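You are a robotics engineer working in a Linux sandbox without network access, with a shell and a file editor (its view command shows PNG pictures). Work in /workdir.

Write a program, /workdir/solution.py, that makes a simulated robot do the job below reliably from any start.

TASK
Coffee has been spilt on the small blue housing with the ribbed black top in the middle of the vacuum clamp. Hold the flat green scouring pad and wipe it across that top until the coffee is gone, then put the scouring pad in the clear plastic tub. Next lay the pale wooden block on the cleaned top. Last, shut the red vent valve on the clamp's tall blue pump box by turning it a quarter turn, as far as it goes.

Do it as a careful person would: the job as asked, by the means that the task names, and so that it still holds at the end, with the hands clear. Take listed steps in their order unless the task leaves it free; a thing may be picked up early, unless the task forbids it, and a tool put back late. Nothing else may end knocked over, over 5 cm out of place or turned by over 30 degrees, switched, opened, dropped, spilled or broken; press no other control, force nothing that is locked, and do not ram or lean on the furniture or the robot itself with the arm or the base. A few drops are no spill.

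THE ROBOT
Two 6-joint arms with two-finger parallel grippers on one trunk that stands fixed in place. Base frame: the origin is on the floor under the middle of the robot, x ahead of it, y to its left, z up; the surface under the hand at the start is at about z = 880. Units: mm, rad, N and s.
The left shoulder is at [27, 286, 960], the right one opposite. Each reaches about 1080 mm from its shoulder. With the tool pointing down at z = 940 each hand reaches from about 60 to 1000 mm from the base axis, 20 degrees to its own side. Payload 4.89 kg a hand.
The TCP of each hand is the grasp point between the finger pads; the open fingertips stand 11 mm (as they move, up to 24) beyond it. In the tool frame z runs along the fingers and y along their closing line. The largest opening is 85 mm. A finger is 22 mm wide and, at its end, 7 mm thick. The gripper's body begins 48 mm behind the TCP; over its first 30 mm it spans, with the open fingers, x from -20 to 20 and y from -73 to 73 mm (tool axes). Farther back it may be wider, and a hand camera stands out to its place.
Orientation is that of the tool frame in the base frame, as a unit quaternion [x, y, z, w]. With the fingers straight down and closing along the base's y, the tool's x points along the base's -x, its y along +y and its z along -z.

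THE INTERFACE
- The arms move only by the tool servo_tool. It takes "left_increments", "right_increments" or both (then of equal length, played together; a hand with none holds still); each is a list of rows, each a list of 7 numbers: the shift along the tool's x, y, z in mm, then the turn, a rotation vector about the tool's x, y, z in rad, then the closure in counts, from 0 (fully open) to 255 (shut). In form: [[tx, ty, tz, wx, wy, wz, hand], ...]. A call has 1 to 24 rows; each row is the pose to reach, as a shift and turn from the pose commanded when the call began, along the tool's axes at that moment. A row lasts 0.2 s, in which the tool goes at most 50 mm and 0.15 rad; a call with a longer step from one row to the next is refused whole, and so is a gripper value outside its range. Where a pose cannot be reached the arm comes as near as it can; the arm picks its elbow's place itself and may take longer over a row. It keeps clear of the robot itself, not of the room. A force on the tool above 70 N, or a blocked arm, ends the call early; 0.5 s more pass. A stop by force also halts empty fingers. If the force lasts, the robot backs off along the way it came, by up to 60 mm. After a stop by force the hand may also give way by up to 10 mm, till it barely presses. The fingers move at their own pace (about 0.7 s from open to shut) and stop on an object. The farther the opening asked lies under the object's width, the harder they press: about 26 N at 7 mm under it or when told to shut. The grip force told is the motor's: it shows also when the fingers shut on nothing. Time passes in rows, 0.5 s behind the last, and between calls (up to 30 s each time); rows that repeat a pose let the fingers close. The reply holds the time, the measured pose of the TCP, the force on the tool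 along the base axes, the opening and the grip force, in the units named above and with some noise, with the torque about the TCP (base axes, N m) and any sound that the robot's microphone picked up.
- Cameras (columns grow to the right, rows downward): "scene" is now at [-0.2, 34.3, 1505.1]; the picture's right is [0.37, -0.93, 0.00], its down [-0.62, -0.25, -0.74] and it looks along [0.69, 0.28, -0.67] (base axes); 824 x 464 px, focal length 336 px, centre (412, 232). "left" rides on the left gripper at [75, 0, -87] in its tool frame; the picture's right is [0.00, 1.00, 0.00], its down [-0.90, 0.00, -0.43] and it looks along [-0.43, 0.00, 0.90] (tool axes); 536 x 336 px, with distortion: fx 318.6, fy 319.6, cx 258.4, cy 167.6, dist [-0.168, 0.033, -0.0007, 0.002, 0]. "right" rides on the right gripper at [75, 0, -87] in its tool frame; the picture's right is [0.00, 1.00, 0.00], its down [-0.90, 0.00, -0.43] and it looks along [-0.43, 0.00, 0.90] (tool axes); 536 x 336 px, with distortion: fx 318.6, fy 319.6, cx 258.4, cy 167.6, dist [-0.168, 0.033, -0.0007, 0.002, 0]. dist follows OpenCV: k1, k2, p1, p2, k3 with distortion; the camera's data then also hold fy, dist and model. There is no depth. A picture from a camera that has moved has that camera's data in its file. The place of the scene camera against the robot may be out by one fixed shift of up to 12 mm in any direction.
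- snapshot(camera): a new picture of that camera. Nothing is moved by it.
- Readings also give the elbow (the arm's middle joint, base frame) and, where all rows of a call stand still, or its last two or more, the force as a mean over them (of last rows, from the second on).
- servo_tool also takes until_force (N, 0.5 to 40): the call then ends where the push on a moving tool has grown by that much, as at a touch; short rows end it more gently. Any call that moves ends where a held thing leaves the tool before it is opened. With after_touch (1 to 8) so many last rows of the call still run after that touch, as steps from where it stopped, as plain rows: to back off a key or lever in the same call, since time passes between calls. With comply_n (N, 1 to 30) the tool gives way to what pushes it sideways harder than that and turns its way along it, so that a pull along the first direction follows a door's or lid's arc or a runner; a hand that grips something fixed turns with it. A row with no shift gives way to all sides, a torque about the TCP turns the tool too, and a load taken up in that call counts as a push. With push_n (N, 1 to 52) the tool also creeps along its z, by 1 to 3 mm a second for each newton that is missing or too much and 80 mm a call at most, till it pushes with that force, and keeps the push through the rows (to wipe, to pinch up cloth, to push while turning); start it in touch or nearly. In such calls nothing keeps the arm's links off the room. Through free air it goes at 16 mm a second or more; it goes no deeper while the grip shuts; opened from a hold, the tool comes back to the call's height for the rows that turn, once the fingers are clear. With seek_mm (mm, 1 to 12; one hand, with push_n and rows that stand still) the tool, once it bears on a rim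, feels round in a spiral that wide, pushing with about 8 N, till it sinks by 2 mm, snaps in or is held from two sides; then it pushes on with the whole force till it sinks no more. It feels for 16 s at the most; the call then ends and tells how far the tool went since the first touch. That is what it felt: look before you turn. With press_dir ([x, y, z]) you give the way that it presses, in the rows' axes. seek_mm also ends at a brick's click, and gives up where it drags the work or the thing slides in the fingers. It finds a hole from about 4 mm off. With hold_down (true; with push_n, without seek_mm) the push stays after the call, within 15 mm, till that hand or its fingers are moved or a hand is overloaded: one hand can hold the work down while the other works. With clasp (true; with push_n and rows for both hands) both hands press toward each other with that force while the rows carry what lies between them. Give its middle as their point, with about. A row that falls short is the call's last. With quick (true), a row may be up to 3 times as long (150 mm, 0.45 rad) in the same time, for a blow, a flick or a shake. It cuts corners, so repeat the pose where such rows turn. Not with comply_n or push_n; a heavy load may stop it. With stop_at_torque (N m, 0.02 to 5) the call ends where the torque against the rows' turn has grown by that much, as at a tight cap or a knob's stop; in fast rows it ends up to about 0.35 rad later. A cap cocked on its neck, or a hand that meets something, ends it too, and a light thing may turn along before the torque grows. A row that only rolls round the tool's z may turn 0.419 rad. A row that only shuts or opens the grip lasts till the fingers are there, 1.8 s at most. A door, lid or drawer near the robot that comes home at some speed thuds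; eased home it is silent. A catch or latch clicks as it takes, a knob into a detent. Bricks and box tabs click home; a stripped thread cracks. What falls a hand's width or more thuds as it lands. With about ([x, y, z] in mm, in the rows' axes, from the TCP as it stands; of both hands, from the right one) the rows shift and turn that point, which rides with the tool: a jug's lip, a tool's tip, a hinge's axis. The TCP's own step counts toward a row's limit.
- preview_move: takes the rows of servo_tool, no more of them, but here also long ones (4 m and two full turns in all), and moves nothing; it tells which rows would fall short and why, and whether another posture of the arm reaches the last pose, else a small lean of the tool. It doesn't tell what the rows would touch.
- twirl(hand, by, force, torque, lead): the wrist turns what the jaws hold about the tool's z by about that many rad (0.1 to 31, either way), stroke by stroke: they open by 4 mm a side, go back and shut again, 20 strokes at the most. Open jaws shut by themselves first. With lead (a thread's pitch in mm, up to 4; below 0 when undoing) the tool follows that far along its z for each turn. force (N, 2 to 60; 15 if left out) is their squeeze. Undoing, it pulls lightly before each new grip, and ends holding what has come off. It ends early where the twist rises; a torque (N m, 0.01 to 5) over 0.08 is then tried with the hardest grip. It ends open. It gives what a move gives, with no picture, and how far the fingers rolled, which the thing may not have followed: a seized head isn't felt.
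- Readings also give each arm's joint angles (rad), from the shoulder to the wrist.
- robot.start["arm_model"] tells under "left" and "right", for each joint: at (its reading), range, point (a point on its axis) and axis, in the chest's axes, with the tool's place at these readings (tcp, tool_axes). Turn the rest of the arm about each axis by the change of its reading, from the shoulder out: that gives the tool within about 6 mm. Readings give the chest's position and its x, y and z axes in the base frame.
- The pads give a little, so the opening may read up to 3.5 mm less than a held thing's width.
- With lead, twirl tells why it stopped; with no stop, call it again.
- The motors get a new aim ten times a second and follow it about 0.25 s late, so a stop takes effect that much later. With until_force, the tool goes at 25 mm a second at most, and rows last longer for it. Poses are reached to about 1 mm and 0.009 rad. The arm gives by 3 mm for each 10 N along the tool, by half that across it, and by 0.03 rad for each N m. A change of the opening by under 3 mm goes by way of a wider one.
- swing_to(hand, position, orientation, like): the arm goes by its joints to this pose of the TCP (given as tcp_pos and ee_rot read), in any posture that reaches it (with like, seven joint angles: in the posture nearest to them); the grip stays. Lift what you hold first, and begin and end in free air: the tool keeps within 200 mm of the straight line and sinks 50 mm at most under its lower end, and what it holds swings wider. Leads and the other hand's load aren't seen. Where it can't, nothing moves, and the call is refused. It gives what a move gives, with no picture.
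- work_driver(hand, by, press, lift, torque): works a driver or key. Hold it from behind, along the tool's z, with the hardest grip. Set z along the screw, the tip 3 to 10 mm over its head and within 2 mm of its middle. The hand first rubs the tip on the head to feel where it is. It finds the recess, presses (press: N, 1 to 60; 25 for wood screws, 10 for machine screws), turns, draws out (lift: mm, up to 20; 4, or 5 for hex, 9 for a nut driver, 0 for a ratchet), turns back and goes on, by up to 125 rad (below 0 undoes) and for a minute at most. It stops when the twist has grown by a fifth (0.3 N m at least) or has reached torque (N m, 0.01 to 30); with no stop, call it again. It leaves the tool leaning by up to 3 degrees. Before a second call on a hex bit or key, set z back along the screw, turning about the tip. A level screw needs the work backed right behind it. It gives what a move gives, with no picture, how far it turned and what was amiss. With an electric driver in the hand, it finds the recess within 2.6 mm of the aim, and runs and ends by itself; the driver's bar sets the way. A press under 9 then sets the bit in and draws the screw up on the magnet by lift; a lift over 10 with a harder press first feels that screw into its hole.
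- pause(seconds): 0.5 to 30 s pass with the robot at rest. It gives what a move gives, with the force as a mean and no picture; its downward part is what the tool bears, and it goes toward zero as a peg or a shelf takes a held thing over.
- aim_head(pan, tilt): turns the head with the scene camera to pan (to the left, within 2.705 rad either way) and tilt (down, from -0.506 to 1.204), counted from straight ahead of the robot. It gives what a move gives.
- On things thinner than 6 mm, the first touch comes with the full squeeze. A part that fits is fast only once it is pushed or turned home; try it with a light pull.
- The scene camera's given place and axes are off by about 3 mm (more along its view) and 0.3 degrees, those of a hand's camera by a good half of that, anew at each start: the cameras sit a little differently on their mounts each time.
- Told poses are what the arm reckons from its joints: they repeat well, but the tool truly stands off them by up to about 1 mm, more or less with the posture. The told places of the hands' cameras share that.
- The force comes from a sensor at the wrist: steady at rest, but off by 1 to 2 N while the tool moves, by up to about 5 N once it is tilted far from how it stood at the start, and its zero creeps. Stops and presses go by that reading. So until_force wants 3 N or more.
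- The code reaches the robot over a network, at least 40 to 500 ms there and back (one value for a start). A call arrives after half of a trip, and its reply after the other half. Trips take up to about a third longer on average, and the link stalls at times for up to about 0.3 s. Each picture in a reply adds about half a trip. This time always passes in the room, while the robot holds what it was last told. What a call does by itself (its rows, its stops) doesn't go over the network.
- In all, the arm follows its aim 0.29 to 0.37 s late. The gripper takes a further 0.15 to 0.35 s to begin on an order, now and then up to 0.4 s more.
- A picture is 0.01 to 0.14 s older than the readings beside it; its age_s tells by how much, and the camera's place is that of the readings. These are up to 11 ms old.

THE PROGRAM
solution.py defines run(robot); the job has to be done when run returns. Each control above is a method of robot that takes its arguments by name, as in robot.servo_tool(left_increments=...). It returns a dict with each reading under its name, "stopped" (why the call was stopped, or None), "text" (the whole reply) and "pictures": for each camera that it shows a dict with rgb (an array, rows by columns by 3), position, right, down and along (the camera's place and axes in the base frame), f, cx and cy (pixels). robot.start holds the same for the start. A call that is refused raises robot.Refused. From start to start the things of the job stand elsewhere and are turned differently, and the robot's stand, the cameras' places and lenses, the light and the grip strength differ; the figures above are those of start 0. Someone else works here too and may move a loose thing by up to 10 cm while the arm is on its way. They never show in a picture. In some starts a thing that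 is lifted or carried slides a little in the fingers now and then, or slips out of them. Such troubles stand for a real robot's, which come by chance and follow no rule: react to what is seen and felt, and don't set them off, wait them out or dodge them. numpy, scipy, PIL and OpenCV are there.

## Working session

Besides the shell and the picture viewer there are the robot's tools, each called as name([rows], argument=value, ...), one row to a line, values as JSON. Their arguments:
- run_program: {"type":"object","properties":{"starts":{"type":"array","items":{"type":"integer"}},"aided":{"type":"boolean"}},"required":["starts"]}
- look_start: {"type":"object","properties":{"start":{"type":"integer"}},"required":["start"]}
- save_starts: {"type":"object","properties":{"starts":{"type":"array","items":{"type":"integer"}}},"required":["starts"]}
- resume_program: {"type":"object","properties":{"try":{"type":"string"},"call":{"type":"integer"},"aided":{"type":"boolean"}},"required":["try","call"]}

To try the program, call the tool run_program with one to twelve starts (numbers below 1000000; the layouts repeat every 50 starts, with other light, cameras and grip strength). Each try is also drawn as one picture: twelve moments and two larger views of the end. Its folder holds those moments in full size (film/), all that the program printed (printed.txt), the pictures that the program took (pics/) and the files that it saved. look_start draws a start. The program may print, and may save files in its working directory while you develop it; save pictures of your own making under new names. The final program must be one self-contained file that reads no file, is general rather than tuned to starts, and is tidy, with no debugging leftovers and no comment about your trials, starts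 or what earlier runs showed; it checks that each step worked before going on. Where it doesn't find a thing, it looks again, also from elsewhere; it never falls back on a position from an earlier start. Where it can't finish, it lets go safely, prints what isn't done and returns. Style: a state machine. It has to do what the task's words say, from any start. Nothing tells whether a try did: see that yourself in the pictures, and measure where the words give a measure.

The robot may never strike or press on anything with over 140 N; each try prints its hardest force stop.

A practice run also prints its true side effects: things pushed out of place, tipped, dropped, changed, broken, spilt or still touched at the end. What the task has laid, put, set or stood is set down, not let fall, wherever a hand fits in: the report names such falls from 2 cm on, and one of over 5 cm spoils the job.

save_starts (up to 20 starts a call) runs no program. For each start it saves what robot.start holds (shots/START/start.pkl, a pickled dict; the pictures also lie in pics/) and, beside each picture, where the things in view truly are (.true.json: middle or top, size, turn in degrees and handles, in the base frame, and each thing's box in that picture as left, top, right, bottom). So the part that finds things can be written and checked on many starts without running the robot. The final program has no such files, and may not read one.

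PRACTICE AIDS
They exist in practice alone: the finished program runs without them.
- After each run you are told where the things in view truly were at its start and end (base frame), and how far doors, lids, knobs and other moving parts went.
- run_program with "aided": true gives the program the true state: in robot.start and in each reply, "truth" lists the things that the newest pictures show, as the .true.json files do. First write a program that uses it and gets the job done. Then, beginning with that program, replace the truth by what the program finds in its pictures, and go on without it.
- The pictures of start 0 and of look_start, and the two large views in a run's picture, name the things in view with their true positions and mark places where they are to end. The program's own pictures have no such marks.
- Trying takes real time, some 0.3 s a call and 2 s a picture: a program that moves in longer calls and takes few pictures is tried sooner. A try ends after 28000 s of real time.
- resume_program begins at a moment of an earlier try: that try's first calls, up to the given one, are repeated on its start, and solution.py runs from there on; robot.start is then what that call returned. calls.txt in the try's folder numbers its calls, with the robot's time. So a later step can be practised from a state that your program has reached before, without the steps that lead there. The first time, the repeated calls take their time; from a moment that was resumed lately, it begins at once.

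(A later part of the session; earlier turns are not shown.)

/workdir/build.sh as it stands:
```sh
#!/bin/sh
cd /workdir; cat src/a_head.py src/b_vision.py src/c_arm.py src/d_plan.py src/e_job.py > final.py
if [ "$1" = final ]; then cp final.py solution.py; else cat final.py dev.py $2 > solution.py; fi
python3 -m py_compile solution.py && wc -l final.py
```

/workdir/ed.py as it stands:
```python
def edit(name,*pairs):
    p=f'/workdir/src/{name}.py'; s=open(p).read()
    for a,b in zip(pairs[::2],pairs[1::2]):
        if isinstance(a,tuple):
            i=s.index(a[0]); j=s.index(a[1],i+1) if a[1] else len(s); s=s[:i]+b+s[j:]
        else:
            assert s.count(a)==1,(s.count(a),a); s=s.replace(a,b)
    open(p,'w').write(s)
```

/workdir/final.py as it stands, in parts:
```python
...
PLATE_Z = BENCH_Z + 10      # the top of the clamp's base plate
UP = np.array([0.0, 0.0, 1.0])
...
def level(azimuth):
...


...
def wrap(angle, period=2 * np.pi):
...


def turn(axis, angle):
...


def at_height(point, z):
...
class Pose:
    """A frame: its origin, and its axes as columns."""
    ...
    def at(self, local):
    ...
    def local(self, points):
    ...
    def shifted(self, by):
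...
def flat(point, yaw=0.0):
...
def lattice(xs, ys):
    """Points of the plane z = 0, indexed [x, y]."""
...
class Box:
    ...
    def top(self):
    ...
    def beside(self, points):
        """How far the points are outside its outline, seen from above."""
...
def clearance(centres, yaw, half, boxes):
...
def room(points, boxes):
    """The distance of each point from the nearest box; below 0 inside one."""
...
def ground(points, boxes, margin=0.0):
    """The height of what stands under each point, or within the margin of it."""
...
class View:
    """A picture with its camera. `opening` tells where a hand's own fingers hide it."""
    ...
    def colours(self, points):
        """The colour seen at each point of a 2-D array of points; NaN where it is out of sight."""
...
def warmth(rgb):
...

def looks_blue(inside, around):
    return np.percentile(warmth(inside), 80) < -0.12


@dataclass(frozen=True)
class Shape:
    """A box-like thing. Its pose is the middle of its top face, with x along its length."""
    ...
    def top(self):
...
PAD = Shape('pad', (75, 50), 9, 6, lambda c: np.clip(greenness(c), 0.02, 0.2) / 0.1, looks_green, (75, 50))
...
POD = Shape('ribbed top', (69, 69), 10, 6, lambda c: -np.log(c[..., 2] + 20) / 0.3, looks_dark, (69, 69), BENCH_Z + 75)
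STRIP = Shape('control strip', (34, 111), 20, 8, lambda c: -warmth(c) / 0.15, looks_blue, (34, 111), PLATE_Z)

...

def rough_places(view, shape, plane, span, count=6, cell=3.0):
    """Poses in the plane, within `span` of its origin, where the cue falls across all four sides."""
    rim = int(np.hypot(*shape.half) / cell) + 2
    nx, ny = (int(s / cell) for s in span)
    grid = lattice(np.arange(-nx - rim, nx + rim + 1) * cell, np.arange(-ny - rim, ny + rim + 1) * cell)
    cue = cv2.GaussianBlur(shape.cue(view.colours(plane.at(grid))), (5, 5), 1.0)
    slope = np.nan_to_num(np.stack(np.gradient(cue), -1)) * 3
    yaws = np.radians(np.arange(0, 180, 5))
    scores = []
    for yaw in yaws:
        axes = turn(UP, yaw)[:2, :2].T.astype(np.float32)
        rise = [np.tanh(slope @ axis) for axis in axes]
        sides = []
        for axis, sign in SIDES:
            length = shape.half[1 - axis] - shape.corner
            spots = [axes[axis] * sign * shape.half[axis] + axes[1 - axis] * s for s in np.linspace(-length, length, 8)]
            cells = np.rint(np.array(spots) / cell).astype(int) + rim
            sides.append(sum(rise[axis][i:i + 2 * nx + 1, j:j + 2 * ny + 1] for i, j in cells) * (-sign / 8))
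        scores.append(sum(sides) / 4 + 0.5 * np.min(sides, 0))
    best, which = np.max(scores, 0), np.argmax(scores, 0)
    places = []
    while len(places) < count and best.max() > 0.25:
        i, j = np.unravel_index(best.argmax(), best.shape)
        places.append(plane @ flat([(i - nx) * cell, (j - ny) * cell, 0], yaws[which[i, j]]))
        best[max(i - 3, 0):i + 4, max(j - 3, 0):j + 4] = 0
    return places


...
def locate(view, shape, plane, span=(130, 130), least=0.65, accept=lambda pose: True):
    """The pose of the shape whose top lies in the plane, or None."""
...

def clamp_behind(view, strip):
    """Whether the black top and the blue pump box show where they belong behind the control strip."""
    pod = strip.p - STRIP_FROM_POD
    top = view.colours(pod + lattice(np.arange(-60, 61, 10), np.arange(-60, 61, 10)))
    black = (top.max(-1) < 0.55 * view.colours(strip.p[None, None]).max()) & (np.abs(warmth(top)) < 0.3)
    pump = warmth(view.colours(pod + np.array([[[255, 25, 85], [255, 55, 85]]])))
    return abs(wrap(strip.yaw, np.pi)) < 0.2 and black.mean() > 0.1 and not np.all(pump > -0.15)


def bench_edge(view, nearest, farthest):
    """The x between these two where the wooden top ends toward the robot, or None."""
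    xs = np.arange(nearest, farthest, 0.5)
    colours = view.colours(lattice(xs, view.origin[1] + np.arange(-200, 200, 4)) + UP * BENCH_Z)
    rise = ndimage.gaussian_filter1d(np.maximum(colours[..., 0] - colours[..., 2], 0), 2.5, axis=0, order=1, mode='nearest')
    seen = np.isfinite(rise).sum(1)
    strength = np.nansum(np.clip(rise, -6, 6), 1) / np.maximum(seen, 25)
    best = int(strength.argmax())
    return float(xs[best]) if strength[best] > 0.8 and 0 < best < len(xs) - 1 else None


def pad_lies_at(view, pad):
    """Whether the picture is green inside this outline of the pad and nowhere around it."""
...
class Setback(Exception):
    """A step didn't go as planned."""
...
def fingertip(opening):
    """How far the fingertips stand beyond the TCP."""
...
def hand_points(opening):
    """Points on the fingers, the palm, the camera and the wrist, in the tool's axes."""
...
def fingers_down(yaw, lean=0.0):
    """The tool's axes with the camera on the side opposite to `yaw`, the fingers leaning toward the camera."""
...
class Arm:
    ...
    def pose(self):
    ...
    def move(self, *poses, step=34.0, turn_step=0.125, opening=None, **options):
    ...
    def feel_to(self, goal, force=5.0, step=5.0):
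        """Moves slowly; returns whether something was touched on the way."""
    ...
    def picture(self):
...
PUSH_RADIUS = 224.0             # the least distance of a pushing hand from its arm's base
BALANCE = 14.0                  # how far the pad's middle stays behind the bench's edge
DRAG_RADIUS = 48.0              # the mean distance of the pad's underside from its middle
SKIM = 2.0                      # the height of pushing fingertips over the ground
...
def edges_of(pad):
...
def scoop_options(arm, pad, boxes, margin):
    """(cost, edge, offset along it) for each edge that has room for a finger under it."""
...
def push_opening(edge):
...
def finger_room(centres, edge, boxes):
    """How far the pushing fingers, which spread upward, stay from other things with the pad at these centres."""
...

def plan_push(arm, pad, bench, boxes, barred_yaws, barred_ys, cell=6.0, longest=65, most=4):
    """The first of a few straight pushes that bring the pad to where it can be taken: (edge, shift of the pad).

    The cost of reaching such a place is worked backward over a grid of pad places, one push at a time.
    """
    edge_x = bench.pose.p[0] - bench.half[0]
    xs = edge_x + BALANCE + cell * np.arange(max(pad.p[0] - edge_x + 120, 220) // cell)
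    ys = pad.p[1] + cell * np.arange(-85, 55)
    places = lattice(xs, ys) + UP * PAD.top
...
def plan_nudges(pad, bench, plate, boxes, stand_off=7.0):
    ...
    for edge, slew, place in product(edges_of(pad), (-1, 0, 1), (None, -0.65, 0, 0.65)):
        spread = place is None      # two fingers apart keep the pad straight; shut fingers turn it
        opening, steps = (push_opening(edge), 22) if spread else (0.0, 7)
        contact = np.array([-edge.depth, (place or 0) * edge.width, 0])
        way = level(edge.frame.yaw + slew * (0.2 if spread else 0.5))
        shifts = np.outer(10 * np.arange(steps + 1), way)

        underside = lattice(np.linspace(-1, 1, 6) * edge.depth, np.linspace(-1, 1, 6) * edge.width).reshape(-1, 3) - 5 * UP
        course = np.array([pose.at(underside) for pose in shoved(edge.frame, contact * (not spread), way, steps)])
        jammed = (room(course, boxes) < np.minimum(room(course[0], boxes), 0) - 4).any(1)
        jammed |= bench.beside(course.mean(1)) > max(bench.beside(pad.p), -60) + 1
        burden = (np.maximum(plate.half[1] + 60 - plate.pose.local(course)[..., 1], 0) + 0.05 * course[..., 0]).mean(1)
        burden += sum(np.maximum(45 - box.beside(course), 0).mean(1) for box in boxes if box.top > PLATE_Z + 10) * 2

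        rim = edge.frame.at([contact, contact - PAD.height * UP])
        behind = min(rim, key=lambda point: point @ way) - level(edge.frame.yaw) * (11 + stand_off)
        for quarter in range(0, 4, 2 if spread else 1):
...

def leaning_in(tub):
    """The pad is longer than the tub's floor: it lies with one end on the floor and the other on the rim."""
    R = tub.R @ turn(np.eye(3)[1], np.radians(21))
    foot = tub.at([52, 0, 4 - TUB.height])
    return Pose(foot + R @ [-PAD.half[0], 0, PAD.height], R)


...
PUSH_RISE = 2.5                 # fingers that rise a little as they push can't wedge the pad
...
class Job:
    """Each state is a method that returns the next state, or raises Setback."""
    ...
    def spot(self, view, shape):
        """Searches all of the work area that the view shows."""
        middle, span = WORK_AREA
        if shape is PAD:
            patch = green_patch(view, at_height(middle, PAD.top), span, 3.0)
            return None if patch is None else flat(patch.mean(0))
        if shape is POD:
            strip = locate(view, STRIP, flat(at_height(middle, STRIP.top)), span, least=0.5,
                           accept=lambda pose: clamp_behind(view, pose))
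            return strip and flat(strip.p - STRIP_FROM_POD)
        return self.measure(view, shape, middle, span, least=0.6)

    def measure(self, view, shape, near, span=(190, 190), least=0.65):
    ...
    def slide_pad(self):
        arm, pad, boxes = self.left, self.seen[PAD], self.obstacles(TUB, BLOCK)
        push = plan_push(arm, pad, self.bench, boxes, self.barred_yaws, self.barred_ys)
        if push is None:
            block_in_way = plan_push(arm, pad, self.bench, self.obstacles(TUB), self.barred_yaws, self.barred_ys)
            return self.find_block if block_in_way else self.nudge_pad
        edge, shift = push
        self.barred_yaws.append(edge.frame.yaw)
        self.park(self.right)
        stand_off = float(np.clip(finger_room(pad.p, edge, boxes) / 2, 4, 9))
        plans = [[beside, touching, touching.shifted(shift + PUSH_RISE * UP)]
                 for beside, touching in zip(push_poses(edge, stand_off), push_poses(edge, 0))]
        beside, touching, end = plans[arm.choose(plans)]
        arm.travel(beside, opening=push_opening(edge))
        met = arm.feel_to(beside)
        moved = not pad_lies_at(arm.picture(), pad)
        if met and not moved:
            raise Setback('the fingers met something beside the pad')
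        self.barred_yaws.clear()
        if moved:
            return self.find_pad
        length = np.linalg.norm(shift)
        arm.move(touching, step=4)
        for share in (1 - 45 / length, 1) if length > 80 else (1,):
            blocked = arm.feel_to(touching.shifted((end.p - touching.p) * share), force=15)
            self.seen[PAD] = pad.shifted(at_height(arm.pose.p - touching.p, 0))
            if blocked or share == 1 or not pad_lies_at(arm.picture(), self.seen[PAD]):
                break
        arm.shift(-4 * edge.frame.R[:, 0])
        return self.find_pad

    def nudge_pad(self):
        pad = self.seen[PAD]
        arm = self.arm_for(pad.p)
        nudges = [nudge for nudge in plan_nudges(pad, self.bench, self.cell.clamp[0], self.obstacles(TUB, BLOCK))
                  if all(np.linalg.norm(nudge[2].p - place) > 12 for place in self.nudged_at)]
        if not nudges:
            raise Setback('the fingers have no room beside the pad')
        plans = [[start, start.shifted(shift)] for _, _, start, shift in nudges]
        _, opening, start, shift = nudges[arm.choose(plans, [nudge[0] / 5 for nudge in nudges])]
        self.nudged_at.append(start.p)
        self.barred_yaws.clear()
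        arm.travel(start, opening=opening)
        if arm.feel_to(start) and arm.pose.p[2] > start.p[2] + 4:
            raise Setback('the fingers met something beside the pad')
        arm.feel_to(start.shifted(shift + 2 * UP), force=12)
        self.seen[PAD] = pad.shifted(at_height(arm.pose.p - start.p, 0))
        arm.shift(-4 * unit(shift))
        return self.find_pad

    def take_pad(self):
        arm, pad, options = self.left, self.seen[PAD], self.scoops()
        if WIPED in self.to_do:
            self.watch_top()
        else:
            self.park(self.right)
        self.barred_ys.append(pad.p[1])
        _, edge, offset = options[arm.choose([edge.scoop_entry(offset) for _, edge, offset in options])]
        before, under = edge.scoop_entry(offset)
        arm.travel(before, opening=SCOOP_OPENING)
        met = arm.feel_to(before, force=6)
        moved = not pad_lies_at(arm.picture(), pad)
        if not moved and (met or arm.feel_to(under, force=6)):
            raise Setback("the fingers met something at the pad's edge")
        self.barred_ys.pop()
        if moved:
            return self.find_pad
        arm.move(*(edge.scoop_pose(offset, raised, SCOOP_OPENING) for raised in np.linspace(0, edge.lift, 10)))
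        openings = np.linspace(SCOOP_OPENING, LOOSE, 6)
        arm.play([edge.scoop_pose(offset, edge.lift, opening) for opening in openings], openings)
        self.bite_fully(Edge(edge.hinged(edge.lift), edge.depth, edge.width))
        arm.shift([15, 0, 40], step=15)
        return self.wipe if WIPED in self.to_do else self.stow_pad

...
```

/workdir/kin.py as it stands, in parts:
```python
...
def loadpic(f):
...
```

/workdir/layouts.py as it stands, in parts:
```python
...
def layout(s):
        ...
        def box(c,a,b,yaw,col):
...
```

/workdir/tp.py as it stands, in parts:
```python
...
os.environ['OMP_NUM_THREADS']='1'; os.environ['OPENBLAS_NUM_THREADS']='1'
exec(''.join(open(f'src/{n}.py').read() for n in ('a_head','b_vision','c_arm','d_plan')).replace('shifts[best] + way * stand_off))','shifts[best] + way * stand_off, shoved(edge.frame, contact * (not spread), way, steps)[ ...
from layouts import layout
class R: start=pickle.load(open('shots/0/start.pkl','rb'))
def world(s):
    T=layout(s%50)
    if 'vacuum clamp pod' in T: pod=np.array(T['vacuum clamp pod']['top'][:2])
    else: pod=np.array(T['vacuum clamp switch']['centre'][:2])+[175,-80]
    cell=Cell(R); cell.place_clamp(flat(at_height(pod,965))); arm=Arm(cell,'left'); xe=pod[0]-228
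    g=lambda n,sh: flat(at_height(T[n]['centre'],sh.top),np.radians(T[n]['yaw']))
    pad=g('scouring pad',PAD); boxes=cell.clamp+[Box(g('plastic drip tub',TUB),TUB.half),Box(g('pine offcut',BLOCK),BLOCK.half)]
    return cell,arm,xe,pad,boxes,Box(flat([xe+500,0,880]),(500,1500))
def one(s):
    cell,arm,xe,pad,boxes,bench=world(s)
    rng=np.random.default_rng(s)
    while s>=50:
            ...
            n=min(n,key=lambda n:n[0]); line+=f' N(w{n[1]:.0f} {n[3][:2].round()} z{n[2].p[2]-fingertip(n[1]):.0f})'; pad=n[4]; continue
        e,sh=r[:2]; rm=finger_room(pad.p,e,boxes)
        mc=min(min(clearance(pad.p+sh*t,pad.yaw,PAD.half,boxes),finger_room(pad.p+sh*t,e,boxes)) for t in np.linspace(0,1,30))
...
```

View /workdir/pics/m.png

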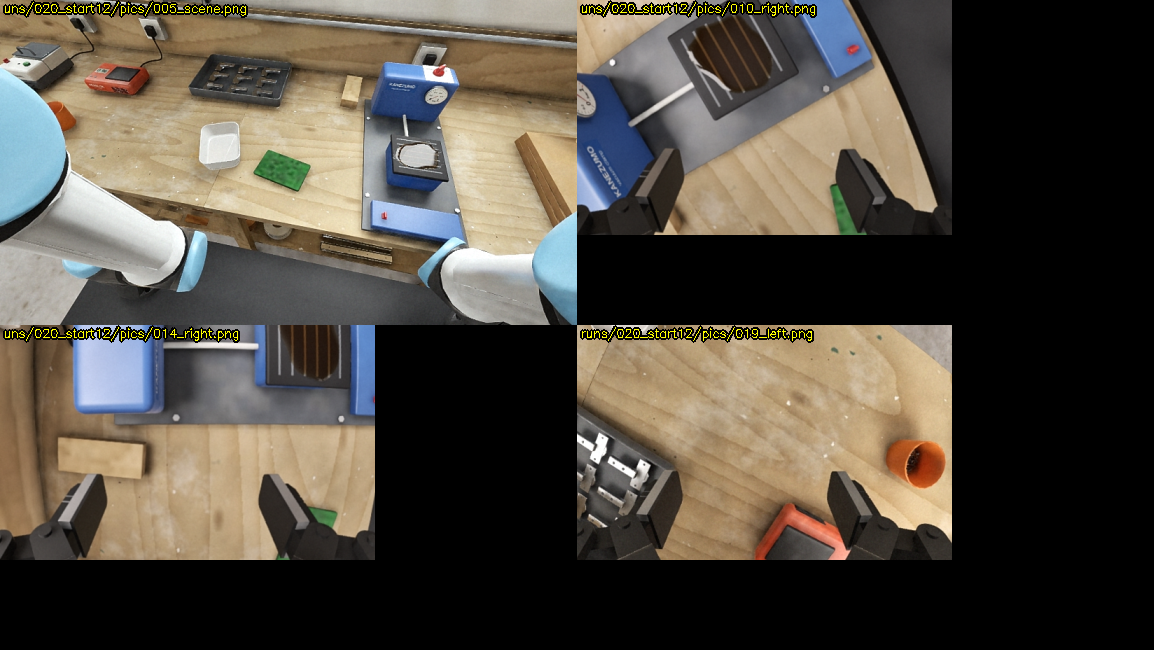

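```bash
cd /workdir && cat > e21.py <<'E'
from ed import edit
edit('b_vision',
('def looks_blue(','@dataclass(frozen'),'',
("STRIP = Shape(","SIDES = "),'\n',
"count=6, cell=3.0","count=10, cell=3.0",
('def clamp_behind(','def bench_edge('),'''def amid_blue_parts(view, pod):
    """Whether the blue control strip and pump box show where they belong before and behind this top."""
    tint = warmth(view.colours(pod.p + np.array([[[-165, 25, -55], [270, 35, 85]]])))
    return abs(wrap(pod.yaw, np.pi / 2)) < 0.25 and np.any(tint < -0.12) and not np.any(tint > 0)


''')
edit('e_job',
('        if shape is POD:\n','        return self.measure('),'''        if shape is POD:
            return locate(view, POD, flat(at_height(middle, POD.top)), span, 0.5, lambda pose: amid_blue_parts(view, pose))
''',
('        met = arm.feel_to(before, force=6)','        arm.move(*(edge.scoop_pose'),'''        moved = not pad_lies_at(arm.picture(), pad)
        if not moved and (arm.feel_to(before, force=6) or arm.feel_to(under, force=6)):
            raise Setback("the fingers met something at the pad's edge")
        self.barred_ys.pop()
        if moved:
            return self.find_pad
''',
('        edge, shift = push\n','        self.barred_yaws.append'),'''        edge, length = push
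''',
"touching.shifted(shift + PUSH_RISE * UP)","touching.shifted(length * edge.frame.R[:, 0] + PUSH_RISE * UP)",
"        length = np.linalg.norm(shift)\n","",
"start.shifted(shift + 2 * UP)","start.shifted(shift + PUSH_RISE * UP)")
edit('d_plan',
('def plan_push(','def leaning_in('),'''def plan_push(arm, pad, bench, boxes, barred_yaws, barred_ys, cell=5.0, reach=110, most=4):
    """The first of a few pushes along the pad's axes that bring it to where it can be taken: (edge, length), or None.

    The cost of reaching such a place is worked backward over a grid of pad places, one push at a time.
    """
    steps = cell * np.arange(-reach, reach + 1)
    places = pad.at(lattice(steps, steps))
    inland = -bench.beside(places)

    to_go = np.full(inland.shape, np.inf)
    for index in map(tuple, np.argwhere((inland >= BALANCE) & (inland < BALANCE + 20))):
        place = places[index]
        if -100 < place[1] < arm.base[1] - 30 and all(abs(place[1] - y) > 25 for y in barred_ys):
            options = scoop_options(arm, Pose(place, pad.R), [bench] + boxes, 8.0)
            under_shoulder = max(300 - np.hypot(*(place - arm.base)[:2]), 0)
            to_go[index] = 500 * options[0][0] - 3 * inland[index] + 5 * under_shoulder if options else np.inf

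    moves = []
    for edge in edges_of(pad):
        fingers = finger_room(places, edge, boxes)
        space = np.minimum(clearance(places, pad.yaw, PAD.half, boxes), fingers)
        radius = np.linalg.norm((places - edge.frame.R[:, 0] * (edge.depth + 12) - arm.base)[..., :2], axis=-1)
        toll = cell * (1 + np.interp(space, [-7, -3, 3, 15], [80, 30, 4, 0], left=np.inf)
                       + np.interp(radius, [PUSH_RADIUS, PUSH_RADIUS + 20], [5, 0], left=np.inf)
                       + np.interp(inland, [BALANCE - 1, BALANCE, 40], [1000, 3, 0], left=np.inf))
        entry = np.interp(fingers, [6, 22], [700, 250], left=np.inf) + np.where(radius < PUSH_RADIUS + 6, np.inf, 0)
        if any(abs(wrap(edge.frame.yaw - yaw)) < 0.3 for yaw in barred_yaws):
            entry[reach, reach] = np.inf
        moves.append((edge, toll, entry))

    first, least = None, np.inf
    for _, (quarters, (edge, *grids)) in product(range(most), enumerate(moves)):
        best, toll, entry = (np.rot90(grid, -quarters) for grid in (to_go, *grids))     # the push runs along axis 0
        from_here = entry[reach, reach] + np.cumsum(toll[reach + 1:, reach]) + best[reach + 1:, reach]
        if from_here.min() < least:
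            first, least = (edge, cell * (1 + from_here.argmin())), from_here.min()
        onward = np.full(len(steps), np.inf)
        for i in range(len(steps) - 2, -1, -1):
            onward = toll[i + 1] + np.minimum(onward, best[i + 1])
            best[i] = np.minimum(best[i], entry[i] + onward)
    return first


def shoved(edge, offset, steps):
    """The pad's poses as a finger pushes straight on at this place of the edge, 10 mm a step."""
    poses = [edge.frame]
    for step in range(1, steps + 1):
        pad = poses[-1]
        x, y, _ = pad.local(edge.frame.at([-edge.depth, offset, 0]) + level(edge.frame.yaw) * 10 * step)
        advance = (x + edge.depth) / (1 + (y / DRAG_RADIUS) ** 2) if abs(y) < edge.width else 0.0
        poses.append(Pose(pad.p + level(pad.yaw) * advance, turn(UP, -y * advance / DRAG_RADIUS ** 2) @ pad.R))
    return poses


def plan_nudges(pad, bench, plate, boxes, stand_off=7.0):
    """Pushes that take a pad which lies on or against something toward free bench: (cost, opening, start, shift)."""
    nudges = []
    for edge, (spread, share) in product(edges_of(pad), ((True, 0), (False, 0), (False, -0.6), (False, 0.6))):
        opening, steps = (push_opening(edge), 22) if spread else (0.0, 7)       # fingers apart keep the pad straight
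        way, offset = level(edge.frame.yaw), share * edge.width
        shifts = np.outer(10 * np.arange(steps + 1), way)

        body = lattice(np.linspace(-1, 1, 6) * edge.depth, np.linspace(-1, 1, 6) * edge.width).reshape(-1, 3) - 5 * UP
        course = np.array([pose.at(body) for pose in shoved(edge, offset, steps)])
        jammed = (room(course, boxes) < np.minimum(room(course[0], boxes), 0) - 4).any(1)
        jammed |= bench.beside(course.mean(1)) > max(bench.beside(pad.p), -60) + 1
        burden = (np.maximum(plate.half[1] + 60 - plate.pose.local(course)[..., 1], 0) + 0.05 * course[..., 0]
                  + 2 * sum(np.maximum(45 - box.beside(course), 0) for box in boxes if box.top > PLATE_Z + 10)).mean(1)

        rim = edge.frame.at([[-edge.depth, offset, z] for z in (0, -PAD.height)])
        behind = min(rim, key=lambda point: point @ way) - way * (11 + stand_off)
        for quarters in range(0, 4, 2 if spread else 1):
            hand = Pose(at_height(behind, fingertip(opening)), fingers_down(edge.frame.yaw + quarters * np.pi / 2))
            swept = hand.at(hand_points(opening)) + shifts[:, None]
            swept[1:] += way * stand_off
            tips = np.maximum.accumulate((ground(swept, boxes, 3) - swept[..., 2]).max(1)) + SKIM
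            tips = np.maximum(tips, rim[:, 2].max() - 18)
            overlap = rim[:, 2].max() - tips
            cost = burden + 0.15 * np.arange(steps + 1) + 3 * np.maximum(5 - overlap, 0) + 2 * (not spread)
            cost[np.logical_or.accumulate(jammed | (overlap < 0))] = np.inf
            best = 3 + int(cost[3:].argmin())
            if np.isfinite(cost[best]):
                nudges.append((cost[best], opening, hand.shifted(tips[best] * UP), shifts[best] + way * stand_off))
    return nudges


''',
"DRAG_RADIUS = 48.0              # the mean distance of the pad's underside from its middle","DRAG_RADIUS = 55.0              # the lever of the friction that resists the pad's turning")
s=open('tp.py').read()
s=s.replace("shoved(edge.frame, contact * (not spread), way, steps)","shoved(edge, offset, steps)").replace("e,sh=r[:2]","e,sh=r[0],r[0].frame.R[:,0]*r[1]").replace("layout(s%50)","layout(s%50%40)")
open('tp.py','w').write(s)
E
python3 e21.py; ./build.sh dev; python3 tp.py 0 40 | sed 's/ GRASP//; s/ [0-9]*s$//; s/ pad / /'; cat > t5.py <<'E'
import time,glob
exec(open('final.py').read())
from kin import loadpic
from tp import world
fs=[sorted(glob.glob(d+'/pics/*scene.png'))[1] for d in sorted(glob.glob('runs/0[12][5890]_start*')) if '/010' not in d]+sorted(glob.glob('runs/020_start12/pics/*.png'))[3:11]
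for f in fs:
    v=View(loadpic(f),None if 'scene' in f else 85)
    p=Job.spot(None,v,POD); s=int(f.split('start')[1].split('/')[0])
    print(s,p and (p.p-world(s)[0].pod.p)[:2].round(),end='; ')
E
python3 t5.py
```

```text
1396 final.py
0 xe280 [460. 170.] -9:  [-123,20] [-23,-143] c0.3 d75 phi-9 off0 at 34,46
1 xe330 [389. 108.] 4:  [-30,-2] c0.2 d75 phi4 off0 at 29,106
2 xe280 [542. 144.] -77:  [-244,-56] c0.3 d50 phi13 off0 at 18,88
3 xe330 [398. 178.] 24:  [-37,-16] c0.0 d75 phi24 off0 at 31,162
4 xe280 [320. 163.] -90:  [0,45] [-20,0] [-0,-105] c0.3 d50 phi-0 off0 at 20,103
5 xe280 [432.  87.] -77:  [-136,-31] c0.4 d50 phi13 off0 at 16,56
6 xe230 [318. 317.] -63:  [13,7] [34,-67] [-120,-61] c0.4 d50 phi27 off0 at 15,196
7 xe230 [353.  15.] 39:  [-94,117] c0.4 d75 phi39 off0 at 29,132
8 xe330 [394. 156.] 57:  [-46,30] c0.1 d75 phi57 off3 at 18,186
9 xe280 [419. 343.] 83:  [-36,-293] [-84,10] c0.3 d50 phi-7 off0 at 19,61
10 xe330 [412. 103.] -61:  [-66,-36] c0.3 d50 phi29 off3 at 16,67
11 xe280 [346. 114.] -35:  [-49,34] c0.6 d50 phi55 off18 at 17,148
12 xe230 [391. 111.] 77:  [-127,29] [-18,-78] c0.5 d50 phi-13 off0 at 16,62
13 xe230 [353. 120.] -28:  [-106,56] c0.7 d50 phi62 off21 at 17,176
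14 xe230 [360. 191.] 74:  [-115,33] c0.6 d75 phi74 off18 at 15,224
15 xe330 [393. 240.] -26:  [-45,22] c0.6 d50 phi64 off24 at 18,262
16 xe330 [396.  33.] -87:  [-50,-3] c0.1 d50 phi3 off0 at 16,30
17 xe230 [270.  92.] -90:  [-20,0] c0.5 d50 phi-0 off0 at 20,92
18 xe280 [475.  64.] -2:  [-165,6] c0.3 d75 phi-2 off0 at 30,70
19 xe330 [399. 164.] 34:  [-41,-28] c0.1 d75 phi34 off0 at 28,136
20 xe230 [292. 253.] -54:  [-44,-32] c0.5 d50 phi36 off9 at 18,221
21 xe330 [580.  71.] -90:  [-230,0] c0.1 d50 phi-0 off0 at 20,71
22 xe230 [439. 262.] -76:  [11,-44] [-204,-51] c0.4 d50 phi14 off0 at 16,168
23 xe230 [347. 408.] -84:  [-60,-6] [-1,10] [15,-139] [-10,-1] [4,-40] [-20,-2] [5,-45] [-35,-4] [4,-40] c0.4 d50 phi6 off0 at 19,141
24 xe230 [337. 377.] -71:  [49,-142] [-142,-49] c0.4 d50 phi19 off0 at 14,186
25 xe330 [418. 172.] 54:  [-73,53] c0.0 d75 phi54 off0 at 15,225
26 xe280 [340. 439.] -82:  [42,-302] [-84,-12] c0.2 d50 phi8 off0 at 18,125
27 xe330 [619.  58.] 85:  [-274,24] c0.3 d50 phi-5 off0 at 15,82
28 xe230 [339. 202.] -44:  [-90,-94] c0.9 d50 phi46 off15 at 19,108
29 xe280 [345.  12.] -2:  [-35,1] c0.6 d75 phi-2 off0 at 30,13
30 xe230 [402. 273.] -4:  [-14,-195] [-125,9] c0.5 d75 phi-4 off0 at 34,87
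31 xe280 [446. 203.] 64:  [-148,72] c0.3 d75 phi64 off9 at 18,275
32 xe280 [342.  -1.] 51:  [-8,6] [-38,-47] c0.7 d50 phi-39 off-9 at 16,-41
33 xe330 [435.  53.] 48:  [-90,-100] c0.6 d50 phi-42 off-9 at 15,-47
34 xe330 [451. 237.] 14:  [15,-58] [-102,-25] c0.1 d75 phi14 off0 at 34,153
35 xe280 [394. 107.] 41:  [-92,106] c0.1 d75 phi41 off0 at 22,213
36 xe230 [409. 416.] 4:  [-100,-7] [19,-269] [-65,-5] c0.4 d75 phi4 off0 at 33,135
37 xe230 [349.  80.] 61:  [19,35] [-122,68] c0.5 d75 phi61 off6 at 16,183
38 xe280 [416.  95.] 18:  [-105,-34] c0.4 d75 phi18 off0 at 31,61
39 xe280 [370.  52.] 50:  [39,46] [-111,93] c0.1 d75 phi50 off0 at 17,191
52 [-26.  -2.]; 54 [-9.  4.]; 57 [-6. -1.]; 59 [-12.   2.]; 62 [-1. -5.]; 67 [-7.  9.]; 72 [-10.  12.]; 73 [-0. -2.]; 76 [-10.   6.]; 81 None; 88 [-21.  -8.]; 89 [-21.  12.]; 1 [-34.  -2.]; 2 [-3. -0.]; 12 [-5.  7.]; 2 [-3. -0.]; 23 [-6. -1.]; 27 [-20.  -6.]; 36 [-4.  2.]; 4 [-10.  -5.]; 6 [-4. -6.]; 7 [-3. 13.]; 12 [-5.  7.]; 23 [-6. -1.]; 24 [-1. 12.]; 33 [-15.   8.]; 4 [-10.  -5.]; 6 [-4. -6.]; 7 [-3. 13.]; 9 [-7. -1.]; 12 [-5.  7.]; 12 [-4.  7.]; 12 [-2.  0.]; 12 [-4. -1.]; 12 None; 12 None; 12 None; 12 None; 
```

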